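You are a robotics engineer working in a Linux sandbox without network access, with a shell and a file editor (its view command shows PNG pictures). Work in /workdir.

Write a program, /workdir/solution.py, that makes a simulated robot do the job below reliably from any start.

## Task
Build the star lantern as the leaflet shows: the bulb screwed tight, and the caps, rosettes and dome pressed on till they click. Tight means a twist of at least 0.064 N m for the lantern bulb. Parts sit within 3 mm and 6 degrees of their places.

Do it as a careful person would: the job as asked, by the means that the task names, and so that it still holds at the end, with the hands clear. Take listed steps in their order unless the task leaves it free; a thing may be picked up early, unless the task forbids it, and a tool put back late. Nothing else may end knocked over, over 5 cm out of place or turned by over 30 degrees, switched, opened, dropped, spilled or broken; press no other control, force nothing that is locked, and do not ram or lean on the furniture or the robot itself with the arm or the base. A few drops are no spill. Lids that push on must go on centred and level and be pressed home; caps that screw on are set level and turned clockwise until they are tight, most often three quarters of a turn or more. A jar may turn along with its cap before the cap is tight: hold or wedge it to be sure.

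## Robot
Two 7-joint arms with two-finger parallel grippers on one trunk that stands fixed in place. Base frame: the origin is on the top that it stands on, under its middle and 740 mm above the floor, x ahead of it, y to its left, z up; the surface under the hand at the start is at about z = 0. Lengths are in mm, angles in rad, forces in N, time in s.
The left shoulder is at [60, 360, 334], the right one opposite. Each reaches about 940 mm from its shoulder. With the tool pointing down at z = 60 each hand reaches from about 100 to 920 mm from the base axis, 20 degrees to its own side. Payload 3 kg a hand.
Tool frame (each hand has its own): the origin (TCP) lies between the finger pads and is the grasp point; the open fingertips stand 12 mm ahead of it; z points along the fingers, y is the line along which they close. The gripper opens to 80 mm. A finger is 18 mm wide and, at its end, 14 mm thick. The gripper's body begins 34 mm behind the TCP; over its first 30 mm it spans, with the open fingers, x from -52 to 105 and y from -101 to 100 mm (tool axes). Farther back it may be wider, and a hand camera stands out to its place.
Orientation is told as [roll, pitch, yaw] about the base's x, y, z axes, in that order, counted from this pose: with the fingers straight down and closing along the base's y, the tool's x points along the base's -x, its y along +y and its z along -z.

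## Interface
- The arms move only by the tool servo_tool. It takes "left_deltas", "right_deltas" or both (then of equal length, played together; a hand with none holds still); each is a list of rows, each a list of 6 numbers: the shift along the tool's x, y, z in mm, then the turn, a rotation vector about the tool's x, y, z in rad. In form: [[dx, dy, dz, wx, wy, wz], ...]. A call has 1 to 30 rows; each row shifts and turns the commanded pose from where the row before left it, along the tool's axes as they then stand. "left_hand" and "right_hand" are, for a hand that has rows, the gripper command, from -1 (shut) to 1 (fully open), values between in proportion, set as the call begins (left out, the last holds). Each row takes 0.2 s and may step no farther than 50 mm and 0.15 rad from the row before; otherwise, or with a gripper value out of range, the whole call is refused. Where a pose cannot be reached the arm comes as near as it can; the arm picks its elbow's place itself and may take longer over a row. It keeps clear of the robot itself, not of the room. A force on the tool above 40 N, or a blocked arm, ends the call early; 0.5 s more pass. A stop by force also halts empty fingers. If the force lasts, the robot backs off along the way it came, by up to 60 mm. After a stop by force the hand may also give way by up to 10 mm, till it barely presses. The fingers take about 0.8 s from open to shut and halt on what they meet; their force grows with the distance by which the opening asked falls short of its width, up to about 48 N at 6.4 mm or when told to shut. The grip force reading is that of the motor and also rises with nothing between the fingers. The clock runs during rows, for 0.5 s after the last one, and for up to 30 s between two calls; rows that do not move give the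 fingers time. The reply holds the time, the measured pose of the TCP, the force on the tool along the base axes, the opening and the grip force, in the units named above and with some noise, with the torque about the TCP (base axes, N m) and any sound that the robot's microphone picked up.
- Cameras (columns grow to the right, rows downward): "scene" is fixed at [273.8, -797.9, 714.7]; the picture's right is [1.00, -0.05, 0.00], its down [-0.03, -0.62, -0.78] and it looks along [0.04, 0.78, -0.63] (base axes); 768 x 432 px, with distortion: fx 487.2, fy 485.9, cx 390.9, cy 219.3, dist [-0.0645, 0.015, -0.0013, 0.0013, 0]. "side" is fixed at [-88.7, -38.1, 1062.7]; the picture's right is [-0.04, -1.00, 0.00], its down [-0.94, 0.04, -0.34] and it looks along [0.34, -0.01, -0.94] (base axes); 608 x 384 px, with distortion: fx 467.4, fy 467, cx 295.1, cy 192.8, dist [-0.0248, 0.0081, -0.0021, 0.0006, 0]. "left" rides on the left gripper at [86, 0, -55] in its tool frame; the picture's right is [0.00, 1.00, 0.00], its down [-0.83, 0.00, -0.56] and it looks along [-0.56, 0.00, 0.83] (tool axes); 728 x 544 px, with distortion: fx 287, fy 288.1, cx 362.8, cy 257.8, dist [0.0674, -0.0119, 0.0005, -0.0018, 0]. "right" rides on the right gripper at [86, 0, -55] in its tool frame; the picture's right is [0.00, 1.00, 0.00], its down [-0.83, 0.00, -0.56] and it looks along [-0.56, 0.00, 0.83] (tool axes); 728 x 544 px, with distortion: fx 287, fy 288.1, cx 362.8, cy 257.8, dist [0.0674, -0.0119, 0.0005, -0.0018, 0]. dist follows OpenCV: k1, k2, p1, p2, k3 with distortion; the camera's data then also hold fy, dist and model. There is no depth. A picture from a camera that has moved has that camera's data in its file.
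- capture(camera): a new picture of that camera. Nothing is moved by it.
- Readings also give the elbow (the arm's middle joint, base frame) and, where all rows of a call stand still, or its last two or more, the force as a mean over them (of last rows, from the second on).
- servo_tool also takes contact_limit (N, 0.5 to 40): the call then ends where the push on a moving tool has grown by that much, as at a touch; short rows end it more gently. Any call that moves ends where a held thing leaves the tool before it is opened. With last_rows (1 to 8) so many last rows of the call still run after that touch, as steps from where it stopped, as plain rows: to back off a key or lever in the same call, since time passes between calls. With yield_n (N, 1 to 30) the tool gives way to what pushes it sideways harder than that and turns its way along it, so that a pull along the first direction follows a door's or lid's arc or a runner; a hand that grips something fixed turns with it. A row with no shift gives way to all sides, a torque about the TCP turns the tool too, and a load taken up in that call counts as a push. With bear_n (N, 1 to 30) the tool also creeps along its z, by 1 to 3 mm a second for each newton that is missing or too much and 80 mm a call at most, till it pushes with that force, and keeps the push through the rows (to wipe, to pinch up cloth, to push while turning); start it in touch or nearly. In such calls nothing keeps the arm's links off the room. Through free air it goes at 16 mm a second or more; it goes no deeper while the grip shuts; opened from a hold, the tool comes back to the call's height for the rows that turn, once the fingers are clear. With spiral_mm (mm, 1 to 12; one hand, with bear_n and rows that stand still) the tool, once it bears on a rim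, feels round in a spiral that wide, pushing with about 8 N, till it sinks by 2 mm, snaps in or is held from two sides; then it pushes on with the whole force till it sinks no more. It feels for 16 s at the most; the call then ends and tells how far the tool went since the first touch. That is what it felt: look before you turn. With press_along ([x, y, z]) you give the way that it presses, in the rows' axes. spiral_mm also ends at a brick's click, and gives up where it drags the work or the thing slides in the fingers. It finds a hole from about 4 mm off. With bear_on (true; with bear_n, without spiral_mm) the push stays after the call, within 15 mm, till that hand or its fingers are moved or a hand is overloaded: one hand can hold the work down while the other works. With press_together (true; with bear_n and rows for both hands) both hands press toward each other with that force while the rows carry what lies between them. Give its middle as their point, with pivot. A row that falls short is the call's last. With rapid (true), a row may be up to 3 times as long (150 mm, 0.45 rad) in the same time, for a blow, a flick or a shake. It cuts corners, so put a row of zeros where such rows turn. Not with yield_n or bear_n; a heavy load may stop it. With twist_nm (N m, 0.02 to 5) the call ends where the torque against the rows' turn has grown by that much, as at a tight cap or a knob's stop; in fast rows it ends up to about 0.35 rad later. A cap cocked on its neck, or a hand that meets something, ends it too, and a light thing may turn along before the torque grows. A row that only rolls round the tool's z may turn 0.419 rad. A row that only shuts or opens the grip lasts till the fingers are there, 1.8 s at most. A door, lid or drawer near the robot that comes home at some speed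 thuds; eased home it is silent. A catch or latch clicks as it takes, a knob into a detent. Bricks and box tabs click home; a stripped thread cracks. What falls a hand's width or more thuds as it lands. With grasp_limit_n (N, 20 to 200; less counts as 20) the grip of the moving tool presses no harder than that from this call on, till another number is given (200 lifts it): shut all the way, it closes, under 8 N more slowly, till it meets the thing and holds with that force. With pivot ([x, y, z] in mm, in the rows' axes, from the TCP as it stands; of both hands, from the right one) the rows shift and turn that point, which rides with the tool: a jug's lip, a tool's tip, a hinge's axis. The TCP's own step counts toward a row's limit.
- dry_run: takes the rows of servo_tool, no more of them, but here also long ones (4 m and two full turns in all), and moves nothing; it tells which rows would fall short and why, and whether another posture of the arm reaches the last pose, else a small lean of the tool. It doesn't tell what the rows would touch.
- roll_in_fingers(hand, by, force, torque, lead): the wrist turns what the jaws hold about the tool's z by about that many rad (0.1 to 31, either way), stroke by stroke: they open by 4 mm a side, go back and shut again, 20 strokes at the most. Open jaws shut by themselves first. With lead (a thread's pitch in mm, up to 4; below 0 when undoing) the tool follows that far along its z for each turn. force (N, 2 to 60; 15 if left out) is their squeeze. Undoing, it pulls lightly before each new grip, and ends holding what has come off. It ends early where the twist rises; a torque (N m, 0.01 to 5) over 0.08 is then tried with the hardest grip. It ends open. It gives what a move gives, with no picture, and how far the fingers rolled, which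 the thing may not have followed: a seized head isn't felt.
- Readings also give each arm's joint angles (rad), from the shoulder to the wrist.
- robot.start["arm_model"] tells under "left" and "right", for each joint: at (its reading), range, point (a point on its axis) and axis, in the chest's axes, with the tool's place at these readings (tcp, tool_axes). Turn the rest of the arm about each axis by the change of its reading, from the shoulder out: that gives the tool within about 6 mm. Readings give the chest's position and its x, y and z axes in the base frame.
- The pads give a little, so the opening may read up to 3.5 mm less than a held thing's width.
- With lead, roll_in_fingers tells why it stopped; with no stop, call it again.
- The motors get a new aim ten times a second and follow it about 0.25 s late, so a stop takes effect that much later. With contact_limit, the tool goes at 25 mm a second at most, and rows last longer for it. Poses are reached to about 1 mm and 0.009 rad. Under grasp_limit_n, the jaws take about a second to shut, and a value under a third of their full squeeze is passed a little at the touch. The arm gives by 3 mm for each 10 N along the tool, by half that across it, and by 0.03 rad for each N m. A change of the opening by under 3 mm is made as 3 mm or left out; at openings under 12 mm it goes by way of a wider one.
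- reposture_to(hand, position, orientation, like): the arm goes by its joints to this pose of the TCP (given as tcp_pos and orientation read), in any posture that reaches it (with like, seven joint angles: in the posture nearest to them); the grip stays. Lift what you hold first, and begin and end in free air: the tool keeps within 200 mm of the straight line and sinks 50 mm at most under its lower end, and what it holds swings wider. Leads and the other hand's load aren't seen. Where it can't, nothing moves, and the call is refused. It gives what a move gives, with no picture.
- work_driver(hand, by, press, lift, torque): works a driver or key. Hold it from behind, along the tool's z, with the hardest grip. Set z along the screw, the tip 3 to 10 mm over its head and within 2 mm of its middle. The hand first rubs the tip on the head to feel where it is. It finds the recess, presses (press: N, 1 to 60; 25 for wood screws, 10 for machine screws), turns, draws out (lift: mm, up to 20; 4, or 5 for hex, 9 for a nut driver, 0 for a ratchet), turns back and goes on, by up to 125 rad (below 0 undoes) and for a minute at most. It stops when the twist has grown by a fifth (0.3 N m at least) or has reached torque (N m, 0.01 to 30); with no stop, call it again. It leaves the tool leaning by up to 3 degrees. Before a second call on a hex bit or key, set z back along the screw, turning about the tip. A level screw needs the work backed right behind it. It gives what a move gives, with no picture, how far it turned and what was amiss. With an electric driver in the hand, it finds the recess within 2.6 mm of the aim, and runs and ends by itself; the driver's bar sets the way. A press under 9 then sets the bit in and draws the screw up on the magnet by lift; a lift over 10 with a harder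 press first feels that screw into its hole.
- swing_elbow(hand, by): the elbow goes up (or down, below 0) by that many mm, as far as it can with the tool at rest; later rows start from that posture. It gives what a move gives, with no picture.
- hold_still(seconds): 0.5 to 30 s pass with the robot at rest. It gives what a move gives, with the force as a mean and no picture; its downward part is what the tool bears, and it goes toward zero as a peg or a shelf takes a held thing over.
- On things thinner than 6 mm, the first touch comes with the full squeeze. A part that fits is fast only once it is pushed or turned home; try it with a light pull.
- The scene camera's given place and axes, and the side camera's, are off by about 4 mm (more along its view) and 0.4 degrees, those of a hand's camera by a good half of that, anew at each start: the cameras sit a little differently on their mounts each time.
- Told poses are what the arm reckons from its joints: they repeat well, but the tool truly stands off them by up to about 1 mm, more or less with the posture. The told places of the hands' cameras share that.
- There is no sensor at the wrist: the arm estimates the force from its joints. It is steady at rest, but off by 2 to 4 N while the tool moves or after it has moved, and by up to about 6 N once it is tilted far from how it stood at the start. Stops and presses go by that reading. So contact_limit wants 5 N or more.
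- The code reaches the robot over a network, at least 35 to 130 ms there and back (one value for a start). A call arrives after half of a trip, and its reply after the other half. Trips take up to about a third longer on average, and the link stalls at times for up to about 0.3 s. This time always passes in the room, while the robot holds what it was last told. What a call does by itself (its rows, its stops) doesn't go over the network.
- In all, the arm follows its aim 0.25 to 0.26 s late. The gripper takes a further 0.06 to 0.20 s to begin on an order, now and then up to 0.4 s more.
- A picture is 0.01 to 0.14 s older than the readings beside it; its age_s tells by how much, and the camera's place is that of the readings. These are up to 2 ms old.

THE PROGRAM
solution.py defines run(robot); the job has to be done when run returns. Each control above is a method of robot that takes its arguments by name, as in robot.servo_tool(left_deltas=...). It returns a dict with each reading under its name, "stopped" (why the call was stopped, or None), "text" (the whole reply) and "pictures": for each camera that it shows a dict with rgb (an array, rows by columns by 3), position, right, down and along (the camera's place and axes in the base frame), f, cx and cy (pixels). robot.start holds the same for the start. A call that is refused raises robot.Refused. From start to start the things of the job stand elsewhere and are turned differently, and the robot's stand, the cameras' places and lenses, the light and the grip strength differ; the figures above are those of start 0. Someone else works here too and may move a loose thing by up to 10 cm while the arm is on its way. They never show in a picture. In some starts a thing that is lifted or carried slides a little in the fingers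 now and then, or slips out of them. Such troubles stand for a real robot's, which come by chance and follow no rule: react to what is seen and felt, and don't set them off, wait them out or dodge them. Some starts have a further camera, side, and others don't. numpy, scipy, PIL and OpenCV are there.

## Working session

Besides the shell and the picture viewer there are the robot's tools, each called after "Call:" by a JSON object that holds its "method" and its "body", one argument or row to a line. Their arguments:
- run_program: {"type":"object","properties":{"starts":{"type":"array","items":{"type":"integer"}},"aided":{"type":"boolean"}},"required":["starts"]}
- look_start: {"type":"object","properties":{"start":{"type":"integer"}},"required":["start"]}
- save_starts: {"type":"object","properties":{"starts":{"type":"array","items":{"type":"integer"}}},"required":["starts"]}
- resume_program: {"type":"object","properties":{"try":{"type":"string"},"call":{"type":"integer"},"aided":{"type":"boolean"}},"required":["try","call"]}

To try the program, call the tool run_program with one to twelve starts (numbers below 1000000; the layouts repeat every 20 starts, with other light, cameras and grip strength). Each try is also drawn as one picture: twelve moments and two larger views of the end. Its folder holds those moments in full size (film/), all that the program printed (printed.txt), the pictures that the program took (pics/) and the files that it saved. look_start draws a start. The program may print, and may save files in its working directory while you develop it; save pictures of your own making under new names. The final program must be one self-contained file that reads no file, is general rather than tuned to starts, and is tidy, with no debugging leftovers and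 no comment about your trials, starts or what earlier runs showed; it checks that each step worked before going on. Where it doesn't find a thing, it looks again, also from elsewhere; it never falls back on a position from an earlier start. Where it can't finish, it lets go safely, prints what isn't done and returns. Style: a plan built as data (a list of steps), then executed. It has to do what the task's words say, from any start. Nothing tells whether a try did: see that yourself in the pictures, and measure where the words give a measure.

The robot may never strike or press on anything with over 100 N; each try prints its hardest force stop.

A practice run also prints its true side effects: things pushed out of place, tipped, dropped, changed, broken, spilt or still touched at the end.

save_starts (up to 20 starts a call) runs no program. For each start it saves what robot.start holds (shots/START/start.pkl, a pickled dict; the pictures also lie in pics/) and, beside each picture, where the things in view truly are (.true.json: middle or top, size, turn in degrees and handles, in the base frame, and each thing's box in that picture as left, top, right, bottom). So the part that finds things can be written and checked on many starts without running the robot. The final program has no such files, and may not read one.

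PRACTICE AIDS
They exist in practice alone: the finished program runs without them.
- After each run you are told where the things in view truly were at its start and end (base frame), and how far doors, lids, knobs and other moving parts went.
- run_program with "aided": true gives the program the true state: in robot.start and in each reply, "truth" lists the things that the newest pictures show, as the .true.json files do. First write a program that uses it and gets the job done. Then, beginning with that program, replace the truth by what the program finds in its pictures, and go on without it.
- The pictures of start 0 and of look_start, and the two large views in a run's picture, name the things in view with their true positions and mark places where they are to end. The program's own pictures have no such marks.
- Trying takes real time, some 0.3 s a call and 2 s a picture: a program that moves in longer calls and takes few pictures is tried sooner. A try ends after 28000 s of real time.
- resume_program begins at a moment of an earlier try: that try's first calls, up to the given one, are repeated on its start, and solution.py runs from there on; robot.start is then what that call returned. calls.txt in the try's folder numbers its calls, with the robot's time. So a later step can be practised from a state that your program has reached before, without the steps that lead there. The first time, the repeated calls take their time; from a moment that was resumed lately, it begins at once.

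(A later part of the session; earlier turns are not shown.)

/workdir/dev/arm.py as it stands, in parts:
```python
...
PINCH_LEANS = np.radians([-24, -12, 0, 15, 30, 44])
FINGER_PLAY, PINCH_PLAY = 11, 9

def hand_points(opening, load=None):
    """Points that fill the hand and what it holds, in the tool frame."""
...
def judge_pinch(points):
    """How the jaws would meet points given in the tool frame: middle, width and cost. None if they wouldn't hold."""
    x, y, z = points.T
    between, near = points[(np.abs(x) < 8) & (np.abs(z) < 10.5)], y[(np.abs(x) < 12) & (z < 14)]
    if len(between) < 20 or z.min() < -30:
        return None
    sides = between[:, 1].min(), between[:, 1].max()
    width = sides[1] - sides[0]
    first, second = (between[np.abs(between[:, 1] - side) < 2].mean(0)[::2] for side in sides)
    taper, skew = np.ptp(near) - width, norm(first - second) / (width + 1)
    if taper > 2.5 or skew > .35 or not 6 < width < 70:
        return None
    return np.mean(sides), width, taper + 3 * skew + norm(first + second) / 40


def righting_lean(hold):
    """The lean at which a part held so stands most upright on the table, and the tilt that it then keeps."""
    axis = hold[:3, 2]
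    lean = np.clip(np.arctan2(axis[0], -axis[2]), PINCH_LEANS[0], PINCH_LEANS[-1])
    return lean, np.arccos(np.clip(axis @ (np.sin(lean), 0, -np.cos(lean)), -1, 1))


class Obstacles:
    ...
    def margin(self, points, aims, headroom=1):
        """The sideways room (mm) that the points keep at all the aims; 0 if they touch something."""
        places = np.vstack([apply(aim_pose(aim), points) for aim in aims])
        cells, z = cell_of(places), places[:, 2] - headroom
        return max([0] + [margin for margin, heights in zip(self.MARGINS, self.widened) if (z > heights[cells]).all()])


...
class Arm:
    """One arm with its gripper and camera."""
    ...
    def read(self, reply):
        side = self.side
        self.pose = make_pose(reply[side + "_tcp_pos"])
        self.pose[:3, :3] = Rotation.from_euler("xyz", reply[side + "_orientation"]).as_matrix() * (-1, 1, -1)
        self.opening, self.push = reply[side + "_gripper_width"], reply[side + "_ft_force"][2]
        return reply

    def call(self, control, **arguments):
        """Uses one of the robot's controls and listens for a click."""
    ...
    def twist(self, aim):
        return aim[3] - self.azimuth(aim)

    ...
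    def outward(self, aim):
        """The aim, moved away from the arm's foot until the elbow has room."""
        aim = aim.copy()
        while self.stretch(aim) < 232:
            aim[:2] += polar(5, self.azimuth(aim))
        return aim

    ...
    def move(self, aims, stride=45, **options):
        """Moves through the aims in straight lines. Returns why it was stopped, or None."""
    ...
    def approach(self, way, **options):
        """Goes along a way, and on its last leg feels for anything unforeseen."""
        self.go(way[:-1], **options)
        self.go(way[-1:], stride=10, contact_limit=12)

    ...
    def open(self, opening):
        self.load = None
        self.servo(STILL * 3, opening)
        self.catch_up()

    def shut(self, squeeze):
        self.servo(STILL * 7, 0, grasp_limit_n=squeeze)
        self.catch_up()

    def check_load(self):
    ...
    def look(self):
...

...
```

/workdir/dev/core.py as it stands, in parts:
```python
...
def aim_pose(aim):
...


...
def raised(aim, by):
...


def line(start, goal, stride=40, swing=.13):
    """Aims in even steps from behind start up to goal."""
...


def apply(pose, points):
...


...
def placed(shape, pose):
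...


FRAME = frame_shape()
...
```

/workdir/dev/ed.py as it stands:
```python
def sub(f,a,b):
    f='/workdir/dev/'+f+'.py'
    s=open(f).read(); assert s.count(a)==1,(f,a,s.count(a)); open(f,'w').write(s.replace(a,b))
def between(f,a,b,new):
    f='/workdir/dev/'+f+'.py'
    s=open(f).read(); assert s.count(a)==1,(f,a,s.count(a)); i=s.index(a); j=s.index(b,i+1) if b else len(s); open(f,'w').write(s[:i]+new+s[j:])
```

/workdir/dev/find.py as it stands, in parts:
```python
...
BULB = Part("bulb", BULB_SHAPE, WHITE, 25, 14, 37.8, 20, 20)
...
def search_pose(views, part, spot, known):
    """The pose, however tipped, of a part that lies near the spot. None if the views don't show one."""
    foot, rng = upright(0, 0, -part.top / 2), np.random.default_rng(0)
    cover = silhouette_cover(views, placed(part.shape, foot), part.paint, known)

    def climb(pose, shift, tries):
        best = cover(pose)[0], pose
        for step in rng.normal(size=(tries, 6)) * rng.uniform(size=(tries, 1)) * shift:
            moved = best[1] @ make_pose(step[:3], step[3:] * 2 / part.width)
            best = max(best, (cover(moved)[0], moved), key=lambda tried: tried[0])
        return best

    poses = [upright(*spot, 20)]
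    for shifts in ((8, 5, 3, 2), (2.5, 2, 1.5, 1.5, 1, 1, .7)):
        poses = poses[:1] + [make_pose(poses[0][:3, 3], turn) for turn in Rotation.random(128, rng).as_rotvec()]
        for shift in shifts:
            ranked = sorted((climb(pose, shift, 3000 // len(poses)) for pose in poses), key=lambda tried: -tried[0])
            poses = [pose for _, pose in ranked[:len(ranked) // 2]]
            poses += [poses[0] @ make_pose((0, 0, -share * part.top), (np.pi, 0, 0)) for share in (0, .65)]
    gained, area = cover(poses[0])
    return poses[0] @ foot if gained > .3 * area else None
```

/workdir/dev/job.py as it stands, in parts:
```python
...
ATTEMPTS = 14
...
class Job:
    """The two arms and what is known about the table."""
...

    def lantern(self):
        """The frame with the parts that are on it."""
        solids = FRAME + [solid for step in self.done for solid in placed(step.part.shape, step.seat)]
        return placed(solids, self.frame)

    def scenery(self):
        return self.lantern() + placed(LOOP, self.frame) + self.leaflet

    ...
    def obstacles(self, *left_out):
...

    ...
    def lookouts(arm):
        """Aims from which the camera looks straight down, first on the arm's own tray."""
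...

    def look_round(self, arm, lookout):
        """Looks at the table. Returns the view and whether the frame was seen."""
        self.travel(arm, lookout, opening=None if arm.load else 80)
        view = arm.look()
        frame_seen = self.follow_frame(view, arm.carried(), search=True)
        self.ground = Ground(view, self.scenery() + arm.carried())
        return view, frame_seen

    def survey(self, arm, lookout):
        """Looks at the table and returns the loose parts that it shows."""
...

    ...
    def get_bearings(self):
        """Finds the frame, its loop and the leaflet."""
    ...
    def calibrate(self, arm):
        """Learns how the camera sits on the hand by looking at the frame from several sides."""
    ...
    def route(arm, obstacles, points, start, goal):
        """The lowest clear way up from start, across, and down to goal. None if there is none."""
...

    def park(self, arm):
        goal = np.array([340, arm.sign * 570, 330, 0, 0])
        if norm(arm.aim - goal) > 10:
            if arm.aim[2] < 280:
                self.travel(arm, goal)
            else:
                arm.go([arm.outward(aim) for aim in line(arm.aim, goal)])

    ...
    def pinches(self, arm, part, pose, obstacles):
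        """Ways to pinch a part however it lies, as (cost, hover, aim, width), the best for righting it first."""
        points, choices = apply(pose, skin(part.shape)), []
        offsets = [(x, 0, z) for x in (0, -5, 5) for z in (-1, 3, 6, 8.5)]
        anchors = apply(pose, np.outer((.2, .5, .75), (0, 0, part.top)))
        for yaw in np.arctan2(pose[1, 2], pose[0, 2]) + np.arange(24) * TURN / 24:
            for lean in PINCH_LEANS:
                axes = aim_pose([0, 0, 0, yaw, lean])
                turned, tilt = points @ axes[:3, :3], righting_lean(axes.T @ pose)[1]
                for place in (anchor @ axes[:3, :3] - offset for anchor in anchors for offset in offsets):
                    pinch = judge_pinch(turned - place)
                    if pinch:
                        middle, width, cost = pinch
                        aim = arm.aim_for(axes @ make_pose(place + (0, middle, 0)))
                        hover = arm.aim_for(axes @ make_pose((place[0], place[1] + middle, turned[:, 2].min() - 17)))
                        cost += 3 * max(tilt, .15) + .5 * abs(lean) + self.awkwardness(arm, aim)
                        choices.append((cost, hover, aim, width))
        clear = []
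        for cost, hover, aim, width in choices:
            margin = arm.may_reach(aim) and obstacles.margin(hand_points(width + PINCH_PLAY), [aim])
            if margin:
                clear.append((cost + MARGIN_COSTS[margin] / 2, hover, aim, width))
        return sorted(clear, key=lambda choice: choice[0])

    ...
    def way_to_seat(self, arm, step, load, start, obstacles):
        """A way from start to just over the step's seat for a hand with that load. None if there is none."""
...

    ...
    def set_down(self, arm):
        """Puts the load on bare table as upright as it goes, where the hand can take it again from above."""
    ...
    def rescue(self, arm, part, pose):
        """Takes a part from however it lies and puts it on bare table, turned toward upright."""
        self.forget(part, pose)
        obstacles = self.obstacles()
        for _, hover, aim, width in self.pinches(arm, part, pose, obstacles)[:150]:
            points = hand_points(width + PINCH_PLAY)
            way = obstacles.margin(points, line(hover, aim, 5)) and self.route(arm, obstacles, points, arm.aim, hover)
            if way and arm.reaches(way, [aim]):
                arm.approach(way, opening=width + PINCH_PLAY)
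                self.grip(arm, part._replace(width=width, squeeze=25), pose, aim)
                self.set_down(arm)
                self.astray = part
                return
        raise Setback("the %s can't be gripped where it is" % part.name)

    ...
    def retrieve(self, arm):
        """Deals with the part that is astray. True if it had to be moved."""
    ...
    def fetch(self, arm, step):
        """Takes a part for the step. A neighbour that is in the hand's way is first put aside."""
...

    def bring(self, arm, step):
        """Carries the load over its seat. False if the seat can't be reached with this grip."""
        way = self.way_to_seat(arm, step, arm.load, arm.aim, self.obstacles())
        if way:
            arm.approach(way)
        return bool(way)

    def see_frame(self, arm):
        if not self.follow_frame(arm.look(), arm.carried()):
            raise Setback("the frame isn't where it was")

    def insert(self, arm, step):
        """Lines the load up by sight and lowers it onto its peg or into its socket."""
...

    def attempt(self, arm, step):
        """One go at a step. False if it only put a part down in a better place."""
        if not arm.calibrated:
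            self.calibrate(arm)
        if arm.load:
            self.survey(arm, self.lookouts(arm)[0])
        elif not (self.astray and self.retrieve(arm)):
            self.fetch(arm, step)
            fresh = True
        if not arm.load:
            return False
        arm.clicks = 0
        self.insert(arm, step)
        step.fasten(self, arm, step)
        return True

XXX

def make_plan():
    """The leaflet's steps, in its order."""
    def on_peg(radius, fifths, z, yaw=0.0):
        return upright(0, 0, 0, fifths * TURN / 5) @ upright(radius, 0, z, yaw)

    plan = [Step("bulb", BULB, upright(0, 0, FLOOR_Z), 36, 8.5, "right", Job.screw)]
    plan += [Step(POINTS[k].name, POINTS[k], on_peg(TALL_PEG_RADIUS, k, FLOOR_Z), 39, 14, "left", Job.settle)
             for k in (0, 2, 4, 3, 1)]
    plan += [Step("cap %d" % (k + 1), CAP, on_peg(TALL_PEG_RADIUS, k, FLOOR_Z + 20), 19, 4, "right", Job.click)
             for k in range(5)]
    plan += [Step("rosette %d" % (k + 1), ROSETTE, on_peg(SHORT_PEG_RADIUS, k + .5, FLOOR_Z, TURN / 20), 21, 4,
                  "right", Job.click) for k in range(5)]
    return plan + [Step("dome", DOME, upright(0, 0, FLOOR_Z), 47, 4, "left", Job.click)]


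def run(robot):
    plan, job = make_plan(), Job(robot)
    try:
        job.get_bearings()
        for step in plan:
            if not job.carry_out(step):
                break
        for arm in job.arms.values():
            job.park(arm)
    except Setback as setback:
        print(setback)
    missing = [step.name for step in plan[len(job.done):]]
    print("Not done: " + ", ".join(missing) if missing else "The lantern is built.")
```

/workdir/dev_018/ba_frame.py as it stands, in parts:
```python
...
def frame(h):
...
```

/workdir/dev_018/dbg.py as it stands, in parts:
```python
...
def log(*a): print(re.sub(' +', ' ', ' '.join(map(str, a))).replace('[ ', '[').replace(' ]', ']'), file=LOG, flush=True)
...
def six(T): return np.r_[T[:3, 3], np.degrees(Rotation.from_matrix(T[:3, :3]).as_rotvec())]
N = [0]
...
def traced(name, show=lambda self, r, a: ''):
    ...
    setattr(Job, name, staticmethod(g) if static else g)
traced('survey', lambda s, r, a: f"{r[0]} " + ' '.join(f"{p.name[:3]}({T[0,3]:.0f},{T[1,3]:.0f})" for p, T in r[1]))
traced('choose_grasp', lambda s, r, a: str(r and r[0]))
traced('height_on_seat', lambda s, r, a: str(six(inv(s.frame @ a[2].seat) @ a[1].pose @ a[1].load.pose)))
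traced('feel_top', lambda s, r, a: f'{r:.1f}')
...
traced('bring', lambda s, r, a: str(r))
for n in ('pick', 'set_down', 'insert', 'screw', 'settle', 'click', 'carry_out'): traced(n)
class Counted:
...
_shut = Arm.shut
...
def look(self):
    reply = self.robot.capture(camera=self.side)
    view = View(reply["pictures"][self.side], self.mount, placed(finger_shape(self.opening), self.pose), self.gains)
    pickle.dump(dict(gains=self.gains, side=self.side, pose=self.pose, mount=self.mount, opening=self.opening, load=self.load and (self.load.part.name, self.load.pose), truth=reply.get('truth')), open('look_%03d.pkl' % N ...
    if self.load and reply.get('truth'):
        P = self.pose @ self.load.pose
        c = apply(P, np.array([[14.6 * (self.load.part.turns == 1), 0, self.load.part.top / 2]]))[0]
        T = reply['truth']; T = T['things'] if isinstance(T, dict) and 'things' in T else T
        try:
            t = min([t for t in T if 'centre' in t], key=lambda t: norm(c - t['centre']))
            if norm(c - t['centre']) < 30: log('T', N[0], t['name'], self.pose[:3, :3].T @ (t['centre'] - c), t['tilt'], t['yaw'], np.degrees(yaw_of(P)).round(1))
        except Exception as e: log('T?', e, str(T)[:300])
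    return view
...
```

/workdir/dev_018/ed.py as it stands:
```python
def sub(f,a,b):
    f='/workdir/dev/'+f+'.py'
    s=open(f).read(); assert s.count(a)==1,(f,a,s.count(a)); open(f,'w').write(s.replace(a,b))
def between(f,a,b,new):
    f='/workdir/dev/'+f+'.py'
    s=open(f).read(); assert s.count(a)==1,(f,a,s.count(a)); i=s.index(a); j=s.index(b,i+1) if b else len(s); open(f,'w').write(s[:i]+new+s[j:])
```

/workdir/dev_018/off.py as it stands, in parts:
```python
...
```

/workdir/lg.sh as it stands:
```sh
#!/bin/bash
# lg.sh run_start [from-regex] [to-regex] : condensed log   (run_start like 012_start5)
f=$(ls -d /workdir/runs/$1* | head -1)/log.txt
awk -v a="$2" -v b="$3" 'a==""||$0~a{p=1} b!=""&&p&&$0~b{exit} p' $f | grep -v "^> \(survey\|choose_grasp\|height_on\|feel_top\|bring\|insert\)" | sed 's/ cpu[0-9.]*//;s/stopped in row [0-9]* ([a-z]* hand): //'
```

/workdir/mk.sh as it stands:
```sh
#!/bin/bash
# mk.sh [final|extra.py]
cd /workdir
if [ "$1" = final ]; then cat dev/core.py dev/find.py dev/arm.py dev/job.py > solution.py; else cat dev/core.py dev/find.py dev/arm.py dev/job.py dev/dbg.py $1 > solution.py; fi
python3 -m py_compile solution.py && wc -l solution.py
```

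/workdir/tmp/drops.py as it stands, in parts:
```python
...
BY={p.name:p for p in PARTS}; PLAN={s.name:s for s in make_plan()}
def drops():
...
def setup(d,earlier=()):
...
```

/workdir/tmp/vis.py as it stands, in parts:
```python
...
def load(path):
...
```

```bash
cd /workdir && python3 - <<'E'
exec(open('/workdir/dev/ed.py').read())
between('job','    def attempt(','def make_plan','''    def attempt(self, arm, step):
        """One go at a step. False if it only put a part down in a better place."""
        if not arm.calibrated:
            self.calibrate(arm)
        if arm.load:
            self.survey(arm, self.lookouts(arm)[0])
            if arm.load.part is not BULB:
                self.set_down(arm)
        elif not (self.astray and self.retrieve(arm)):
            self.fetch(arm, step)
        if not (arm.load and self.bring(arm, step)):
            return False
        arm.clicks = 0
        self.insert(arm, step)
        step.fasten(self, arm, step)
        return True

    @staticmethod
    def back_off(arm):
        """Gets the hand away from whatever it was doing."""
        if not arm.load:
            arm.open(min(80, arm.opening + FINGER_PLAY))
        arm.move([raised(arm.aim, 30), arm.outward(raised(arm.aim, 60))], stride=15)

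    def carry_out(self, step):
        """Works at a step until it is done. False if it can't be."""
        arm, self.failed_grasps = self.arms[step.side], []
        for _ in range(ATTEMPTS):
            try:
                self.park(self.other_than(arm))
                if self.attempt(arm, step):
                    self.done.append(step)
                    self.astray = None
                    return True
            except Setback as setback:
                print("%s: %s" % (step.name, setback))
                self.back_off(arm)
        return False

    def let_go(self):
        for arm in self.arms.values():
            if arm.load:
                self.set_down(arm)

    def look_over(self):
        """Looks at the lantern from above and strikes out the steps whose parts aren't in their places."""
        if self.done:
            arm = self.arms[self.done[-1].side]
            self.park(self.other_than(arm))
            view, frame_seen = self.look_round(arm, arm.outward(np.r_[self.frame[:2, 3] + (70, 0), 200, 0, .6]))
            seen = [coverage(view, step.part.shape, self.frame @ step.seat, step.part.paint, self.lantern(step))
                    for step in self.done]
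            self.done = [step for step, (share, area) in zip(self.done, seen) if share > .5 or area < 60]

    def clear_hands(self):
        for arm in self.arms.values():
            self.park(arm)


''')
between('job','def run(robot)',None,'''def run(robot):
    plan, job = make_plan(), Job(robot)

    def build():
        job.get_bearings()
        for step in plan:
            if not job.carry_out(step):
                break

    for stage in (build, job.let_go, job.look_over, job.clear_hands):
        try:
            stage()
        except Setback as setback:
            print(setback)
    done = [step.name for step in job.done]
    missing = [step.name for step in plan if step.name not in done]
    print("Not done: " + ", ".join(missing) if missing else "The lantern is built.")
''')
sub('job','view, frame_seen = self.look_round(arm, arm.outward(np.r_[self.frame[:2, 3] + (70, 0), 200, 0, .6]))','view, _ = self.look_round(arm, arm.outward(np.r_[self.frame[:2, 3] + (70, 0), 200, 0, .6]))')
between('job','    def lantern(self)','    def scenery','''    def lantern(self, left_out=None):
        """The frame with the parts that are on it."""
        parts = [solid for step in self.done if step is not left_out for solid in placed(step.part.shape, step.seat)]
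        return placed(FRAME + parts, self.frame)

''')
sub('job','''    def park(self, arm):''','''    def other_than(self, arm):
        return self.arms["right" if arm.side == "left" else "left"]

    def park(self, arm):''')
between('job','    def bring(','    def see_frame','''    def bring(self, arm, step):
        """Carries the load over its seat. If this grip doesn't allow that, puts it down and returns False."""
        way = self.way_to_seat(arm, step, arm.load, arm.aim, self.obstacles())
        if way:
            arm.approach(way)
        elif step.part is not BULB:
            self.set_down(arm)
        return bool(way)

''')
sub('find','return poses[0] @ foot if gained > .3 * area else None','return poses[0] @ foot if gained > .3 * area and 0 < poses[0][2, 3] < 100 else None')
sub('dbg',"""f"{r[0]} " + ' '.join(f"{p.name[:3]}({T[0,3]:.0f},{T[1,3]:.0f})" for p, T in r[1]))""","""' '.join(f"{p.name[:3]}({T[0,3]:.0f},{T[1,3]:.0f})" for p, T in r))""")
sub('dbg',"traced('height_on_seat', lambda s, r, a: str(six(inv(s.frame @ a[2].seat) @ a[1].pose @ a[1].load.pose)))","""traced('off_seat', lambda s, r, a: str(r))
traced('find_stray', lambda s, r, a: 'None' if r is None else f"{apply(r, np.array([[14.6*(a[2].turns==1),0,a[2].top/2]]))[0]} tilt {np.degrees(np.arccos(r[2,2].clip(-1,1))):.0f}")
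traced('pinches', lambda s, r, a: f'{len(r)} ' + ' '.join(f'{c:.1f} {aim} w{w:.0f};' for c, _, aim, w in r[:2]))""")
sub('dbg',"'click', 'carry_out')","'click', 'carry_out', 'rescue')")
sub('dbg',"""    reply = self.robot.capture(camera=self.side)
""","""    reply = self.call("capture", camera=self.side); LAST[:] = [reply.get('truth')]
""")
sub('dbg',"N = [0]","N = [0]; LAST = [None]")
sub('dbg',"""def shut(self, squeeze):
    _shut(self, squeeze); self.look(); log('REF', N[0])
Arm.shut = shut
""","""_coverage = coverage
def coverage(*a):
    r = _coverage(*a)
    if sys._getframe(1).f_code.co_name == 'look_over': log('COVER', a[3], round(r[0], 2), r[1])
    return r
_search = search_pose
def search_pose(views, part, spot, known):
    r = _search(views, part, spot, known)
    T = LAST[0]; T = T['things'] if isinstance(T, dict) else T or []
    t = min([t for t in T if 'centre' in t and part.name.split()[0] in t['name']], key=lambda t: norm(spot - t['centre'][:2]), default=None)
    log('SEARCH', part.name, spot, r is not None, 'true', t and (t['centre'], t['tilt']))
    pickle.dump(dict(part=part.name, spot=spot, known=known, pose=r, truth=t, views=[v.n for v in views]), open('search_%03d.pkl' % N[0], 'wb'))
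    return r
""")
sub('dbg',"    return view\n","    view.n = N[0]\n    return view\n")
E
sed -i 's/survey\\|choose_grasp\\|height_on\\|/survey\\|choose_grasp\\|off_seat\\|find_stray\\|pinches\\|/' lg.sh
cat > tmp/t13.py <<'E'
exec(open('/workdir/tmp/drops.py').read())
import time
res=pickle.load(open('/workdir/tmp/strays.pkl','rb')); S=pickle.load(open(glob.glob('/workdir/shots/0/start.pkl')[0],'rb'))
class R: start=S
np.set_printoptions(precision=2,suppress=True)
for d in drops():
    T=res[d['id']]
    if T is None: continue
    j,v=setup(d); part=BY[d['part']]; arm=Arm(R,d['side']); t0=time.time(); ob=j.obstacles()
    r=j.pinches(arm,part,T,ob); n=len(r)
    r=[x for x in r[:150] if ob.margin(hand_points(x[3]+PINCH_PLAY),line(x[1],x[2],5))]
    s=f"{d['id']} {part.name[:3]} t{np.degrees(np.arccos(T[2,2].clip(-1,1))):.0f} {time.time()-t0:.0f}s n{n}"
    if r:
        c,h,a,w=r[0]; hold=inv(aim_pose(a))@T
        s+=f" c{c:.1f} lean{np.degrees(a[4]):.0f} tw{arm.twist(a):.1f} w{w:.0f} left{np.degrees(righting_lean(hold)[1]):.0f} mid{(hold@[0,0,part.top/2,1])[:3].round()}"
    print(s,flush=True)
E
./mk.sh && timeout 570 python3 tmp/t13.py
```

```text
1460 solution.py
0.0 cap t88 2s n1 c5.7 lean-0 tw0.2 w17 left65 mid[-10.  -1.   8.]
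0.1 cap t88 2s n29 c3.5 lean-0 tw0.8 w16 left44 mid[5. 0. 8.]
0.2 cap t2 2s n69 c1.4 lean15 tw0.9 w16 left1 mid[0. 0. 9.]
0.3 cap t5 2s n7 c1.7 lean15 tw0.7 w16 left3 mid[-1. -0. 13.]
0.4 ros t3 2s n1437 c0.8 lean-0 tw-0.1 w42 left1 mid[-5. -0. -1.]
0.5 ros t4 2s n517 c1.0 lean-0 tw0.0 w40 left3 mid[-0. -0. 11.]
0.6 ros t156 2s n75 c6.7 lean-0 tw0.6 w41 left112 mid[ 7. -0. 14.]
15.0 pur t110 0s n20 c6.5 lean-0 tw-2.1 w35 left68 mid[-10.   5.   7.]
15.2 yel t10 1s n230 c1.0 lean-0 tw0.9 w20 left0 mid[-1.  0. 13.]
15.3 dom t15 2s n1272 c0.6 lean-0 tw-0.3 w56 left0 mid[ 4.  0. 12.]
15.4 cap t111 2s n0
15.5 cap t4 1s n69 c1.0 lean15 tw-0.0 w16 left2 mid[-5. -0.  6.]
15.6 cap t129 2s n14 c5.2 lean-12 tw0.8 w15 left73 mid[-9.  0.  7.]
17.0 pur t114 1s n64 c6.3 lean-12 tw-2.5 w35 left59 mid[-10.   5.   7.]
17.2 yel t14 1s n141 c1.2 lean15 tw-1.0 w20 left0 mid[-0. -0. 13.]
17.4 cap t86 2s n1 c6.3 lean-24 tw0.6 w21 left86 mid[ 5. -1.  9.]
17.5 cap t89 2s n59 c4.3 lean15 tw0.8 w20 left56 mid[ 4. -1. 10.]
17.6 cap t87 2s n3 c6.1 lean-0 tw0.4 w20 left71 mid[8. 1. 9.]
18.0 cap t69 2s n0
18.1 cap t84 2s n5 c4.9 lean-0 tw0.7 w21 left68 mid[5. 1. 8.]
18.2 cap t4 2s n1074 c1.2 lean15 tw0.5 w16 left2 mid[-5.  0.  8.]
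18.3 cap t3 2s n0
18.4 ros t153 2s n29 c6.7 lean-0 tw1.0 w41 left109 mid[-2. -0. 14.]
18.5 ros t40 2s n130 c1.2 lean-0 tw0.8 w41 left0 mid[-3.  0. 12.]
18.6 ros t93 1s n1948 c2.4 lean44 tw1.8 w40 left25 mid[-5.  0.  6.]
19.0 pur t137 1s n53 c5.3 lean-24 tw0.0 w68 left70 mid[10. 13.  8.]
19.1 ora t8 1s n116 c1.2 lean-0 tw1.1 w20 left2 mid[-1.  0. 13.]
19.2 yel t30 1s n73 c1.3 lean15 tw1.2 w20 left0 mid[ 6. -0. 13.]
19.4 cap t175 2s n121 c6.8 lean-24 tw0.0 w16 left116 mid[ 7. -0. 13.]
19.5 cap t89 2s n0
19.6 cap t5 2s n95 c1.1 lean-0 tw0.2 w16 left0 mid[-0.  0. 13.]
4.0 cap t104 2s n0
4.1 cap t144 2s n0
4.2 cap t95 2s n0
4.3 cap t5 2s n104 c1.4 lean-0 tw0.6 w16 left1 mid[ 5. -0. 13.]
4.5 ros t35 2s n97 c1.4 lean15 tw-1.0 w40 left0 mid[ 2. -0. 11.]
4.6 ros t1 2s n136 c1.1 lean-0 tw0.9 w41 left0 mid[-0. -0.  6.]
4.7 dom t32 1s n0
```

```bash
cd /workdir && python3 - <<'E'
exec(open('/workdir/dev/ed.py').read())
sub('arm','FINGER_PLAY, PINCH_PLAY = 11, 9','FINGER_PLAY, PINCH_PLAY = 11, 7')
sub('arm','side) < 2].mean(0)','side) < 1].mean(0)')
sub('arm','taper + 3 * skew + norm(first + second) / 40','taper + 3 * skew + (norm(first + second) / 18) ** 3')
sub('job','for x in (0, -5, 5) for z in (-1, 3, 6, 8.5)]','for x in (0, -4, 4, -7, 7) for z in (0, 4, 7, 9, 10.5)]')
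sub('job','obstacles.margin(hand_points(width + PINCH_PLAY), [aim])','obstacles.margin(hand_points(width + PINCH_PLAY), [aim], headroom=-1)')
sub('job','''            way = obstacles.margin(points, line(hover, aim, 5)) and self.route(arm, obstacles, points, arm.aim, hover)
''','''            free = obstacles.margin(points, line(hover, aim, 5), headroom=-1)
            way = free and self.route(arm, obstacles, points, arm.aim, hover)
''')
E
sed -i 's/line(x\[1\],x\[2\],5))/line(x[1],x[2],5),-1)/' tmp/t13.py; timeout 570 python3 tmp/t13.py | grep "cap t..[0-9 ]\|pur\|n0" | grep -v "t[0-9] "
```

```text
0.0 cap t88 3s n68 c4.1 lean15 tw-0.1 w16 left49 mid[-7.  0.  7.]
0.1 cap t88 3s n267 c2.9 lean-24 tw0.8 w16 left20 mid[7. 0. 9.]
15.0 pur t110 1s n92 c6.7 lean-24 tw-1.9 w39 left52 mid[-4.  6.  9.]
15.4 cap t111 3s n96 c7.3 lean-0 tw1.1 w21 left86 mid[ 4.  1. 11.]
15.6 cap t129 3s n76 c5.4 lean-0 tw0.8 w15 left85 mid[-10.   0.   1.]
17.0 pur t114 1s n173 c6.0 lean-12 tw-3.0 w70 left59 mid[  7. -14.   0.]
17.4 cap t86 3s n43 c4.7 lean30 tw0.6 w21 left52 mid[-3. -1.  8.]
17.5 cap t89 3s n269 c4.3 lean15 tw0.8 w20 left56 mid[-0. -1.  5.]
17.6 cap t87 4s n140 c4.7 lean-0 tw1.2 w16 left63 mid[-3.  0. 11.]
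18.0 cap t69 4s n19 c4.0 lean-0 tw1.0 w16 left45 mid[-0.  0. 12.]
18.1 cap t84 3s n91 c4.9 lean15 tw0.8 w21 left59 mid[-3.  1.  9.]
19.0 pur t137 1s n268 c5.0 lean-24 tw0.0 w69 left70 mid[ 9. 13.  6.]
19.4 cap t175 4s n1091 c7.0 lean-24 tw0.0 w16 left116 mid[ 7. -0. 10.]
19.5 cap t89 3s n0
4.0 cap t104 3s n0
4.1 cap t144 3s n17 c7.7 lean15 tw0.7 w16 left105 mid[-8.  0. 14.]
4.2 cap t95 3s n102 c5.1 lean-24 tw-0.0 w18 left31 mid[ 0. -0. 10.]
4.7 dom t32 2s n0
```

```bash
cd /workdir && cat mk.sh && wc -l dev/*.py solution.py && ls
```

```text
#!/bin/bash
# mk.sh [final|extra.py]
cd /workdir
if [ "$1" = final ]; then cat dev/core.py dev/find.py dev/arm.py dev/job.py > solution.py; else cat dev/core.py dev/find.py dev/arm.py dev/job.py dev/dbg.py $1 > solution.py; fi
python3 -m py_compile solution.py && wc -l solution.py
   289 dev/arm.py
    59 dev/ba_frame.py
    66 dev/ba_parts.py
   334 dev/core.py
   317 dev/core_v0.py
    90 dev/dbg.py
     6 dev/ed.py
    80 dev/ef.py
    33 dev/exp1.py
    13 dev/exp1run.py
    47 dev/exp2run.py
   193 dev/find.py
   555 dev/job.py
    18 dev/off.py
     6 dev/rs.py
    23 dev/x3.py
    43 dev/x4.py
     8 dev/x5.py
    53 dev/x6.py
  1460 solution.py
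  3693 total
__pycache__
dev
dev_018
lg.sh
mk.sh
pics
pv.sh
runs
shots
solution.py
start0
tmp
```

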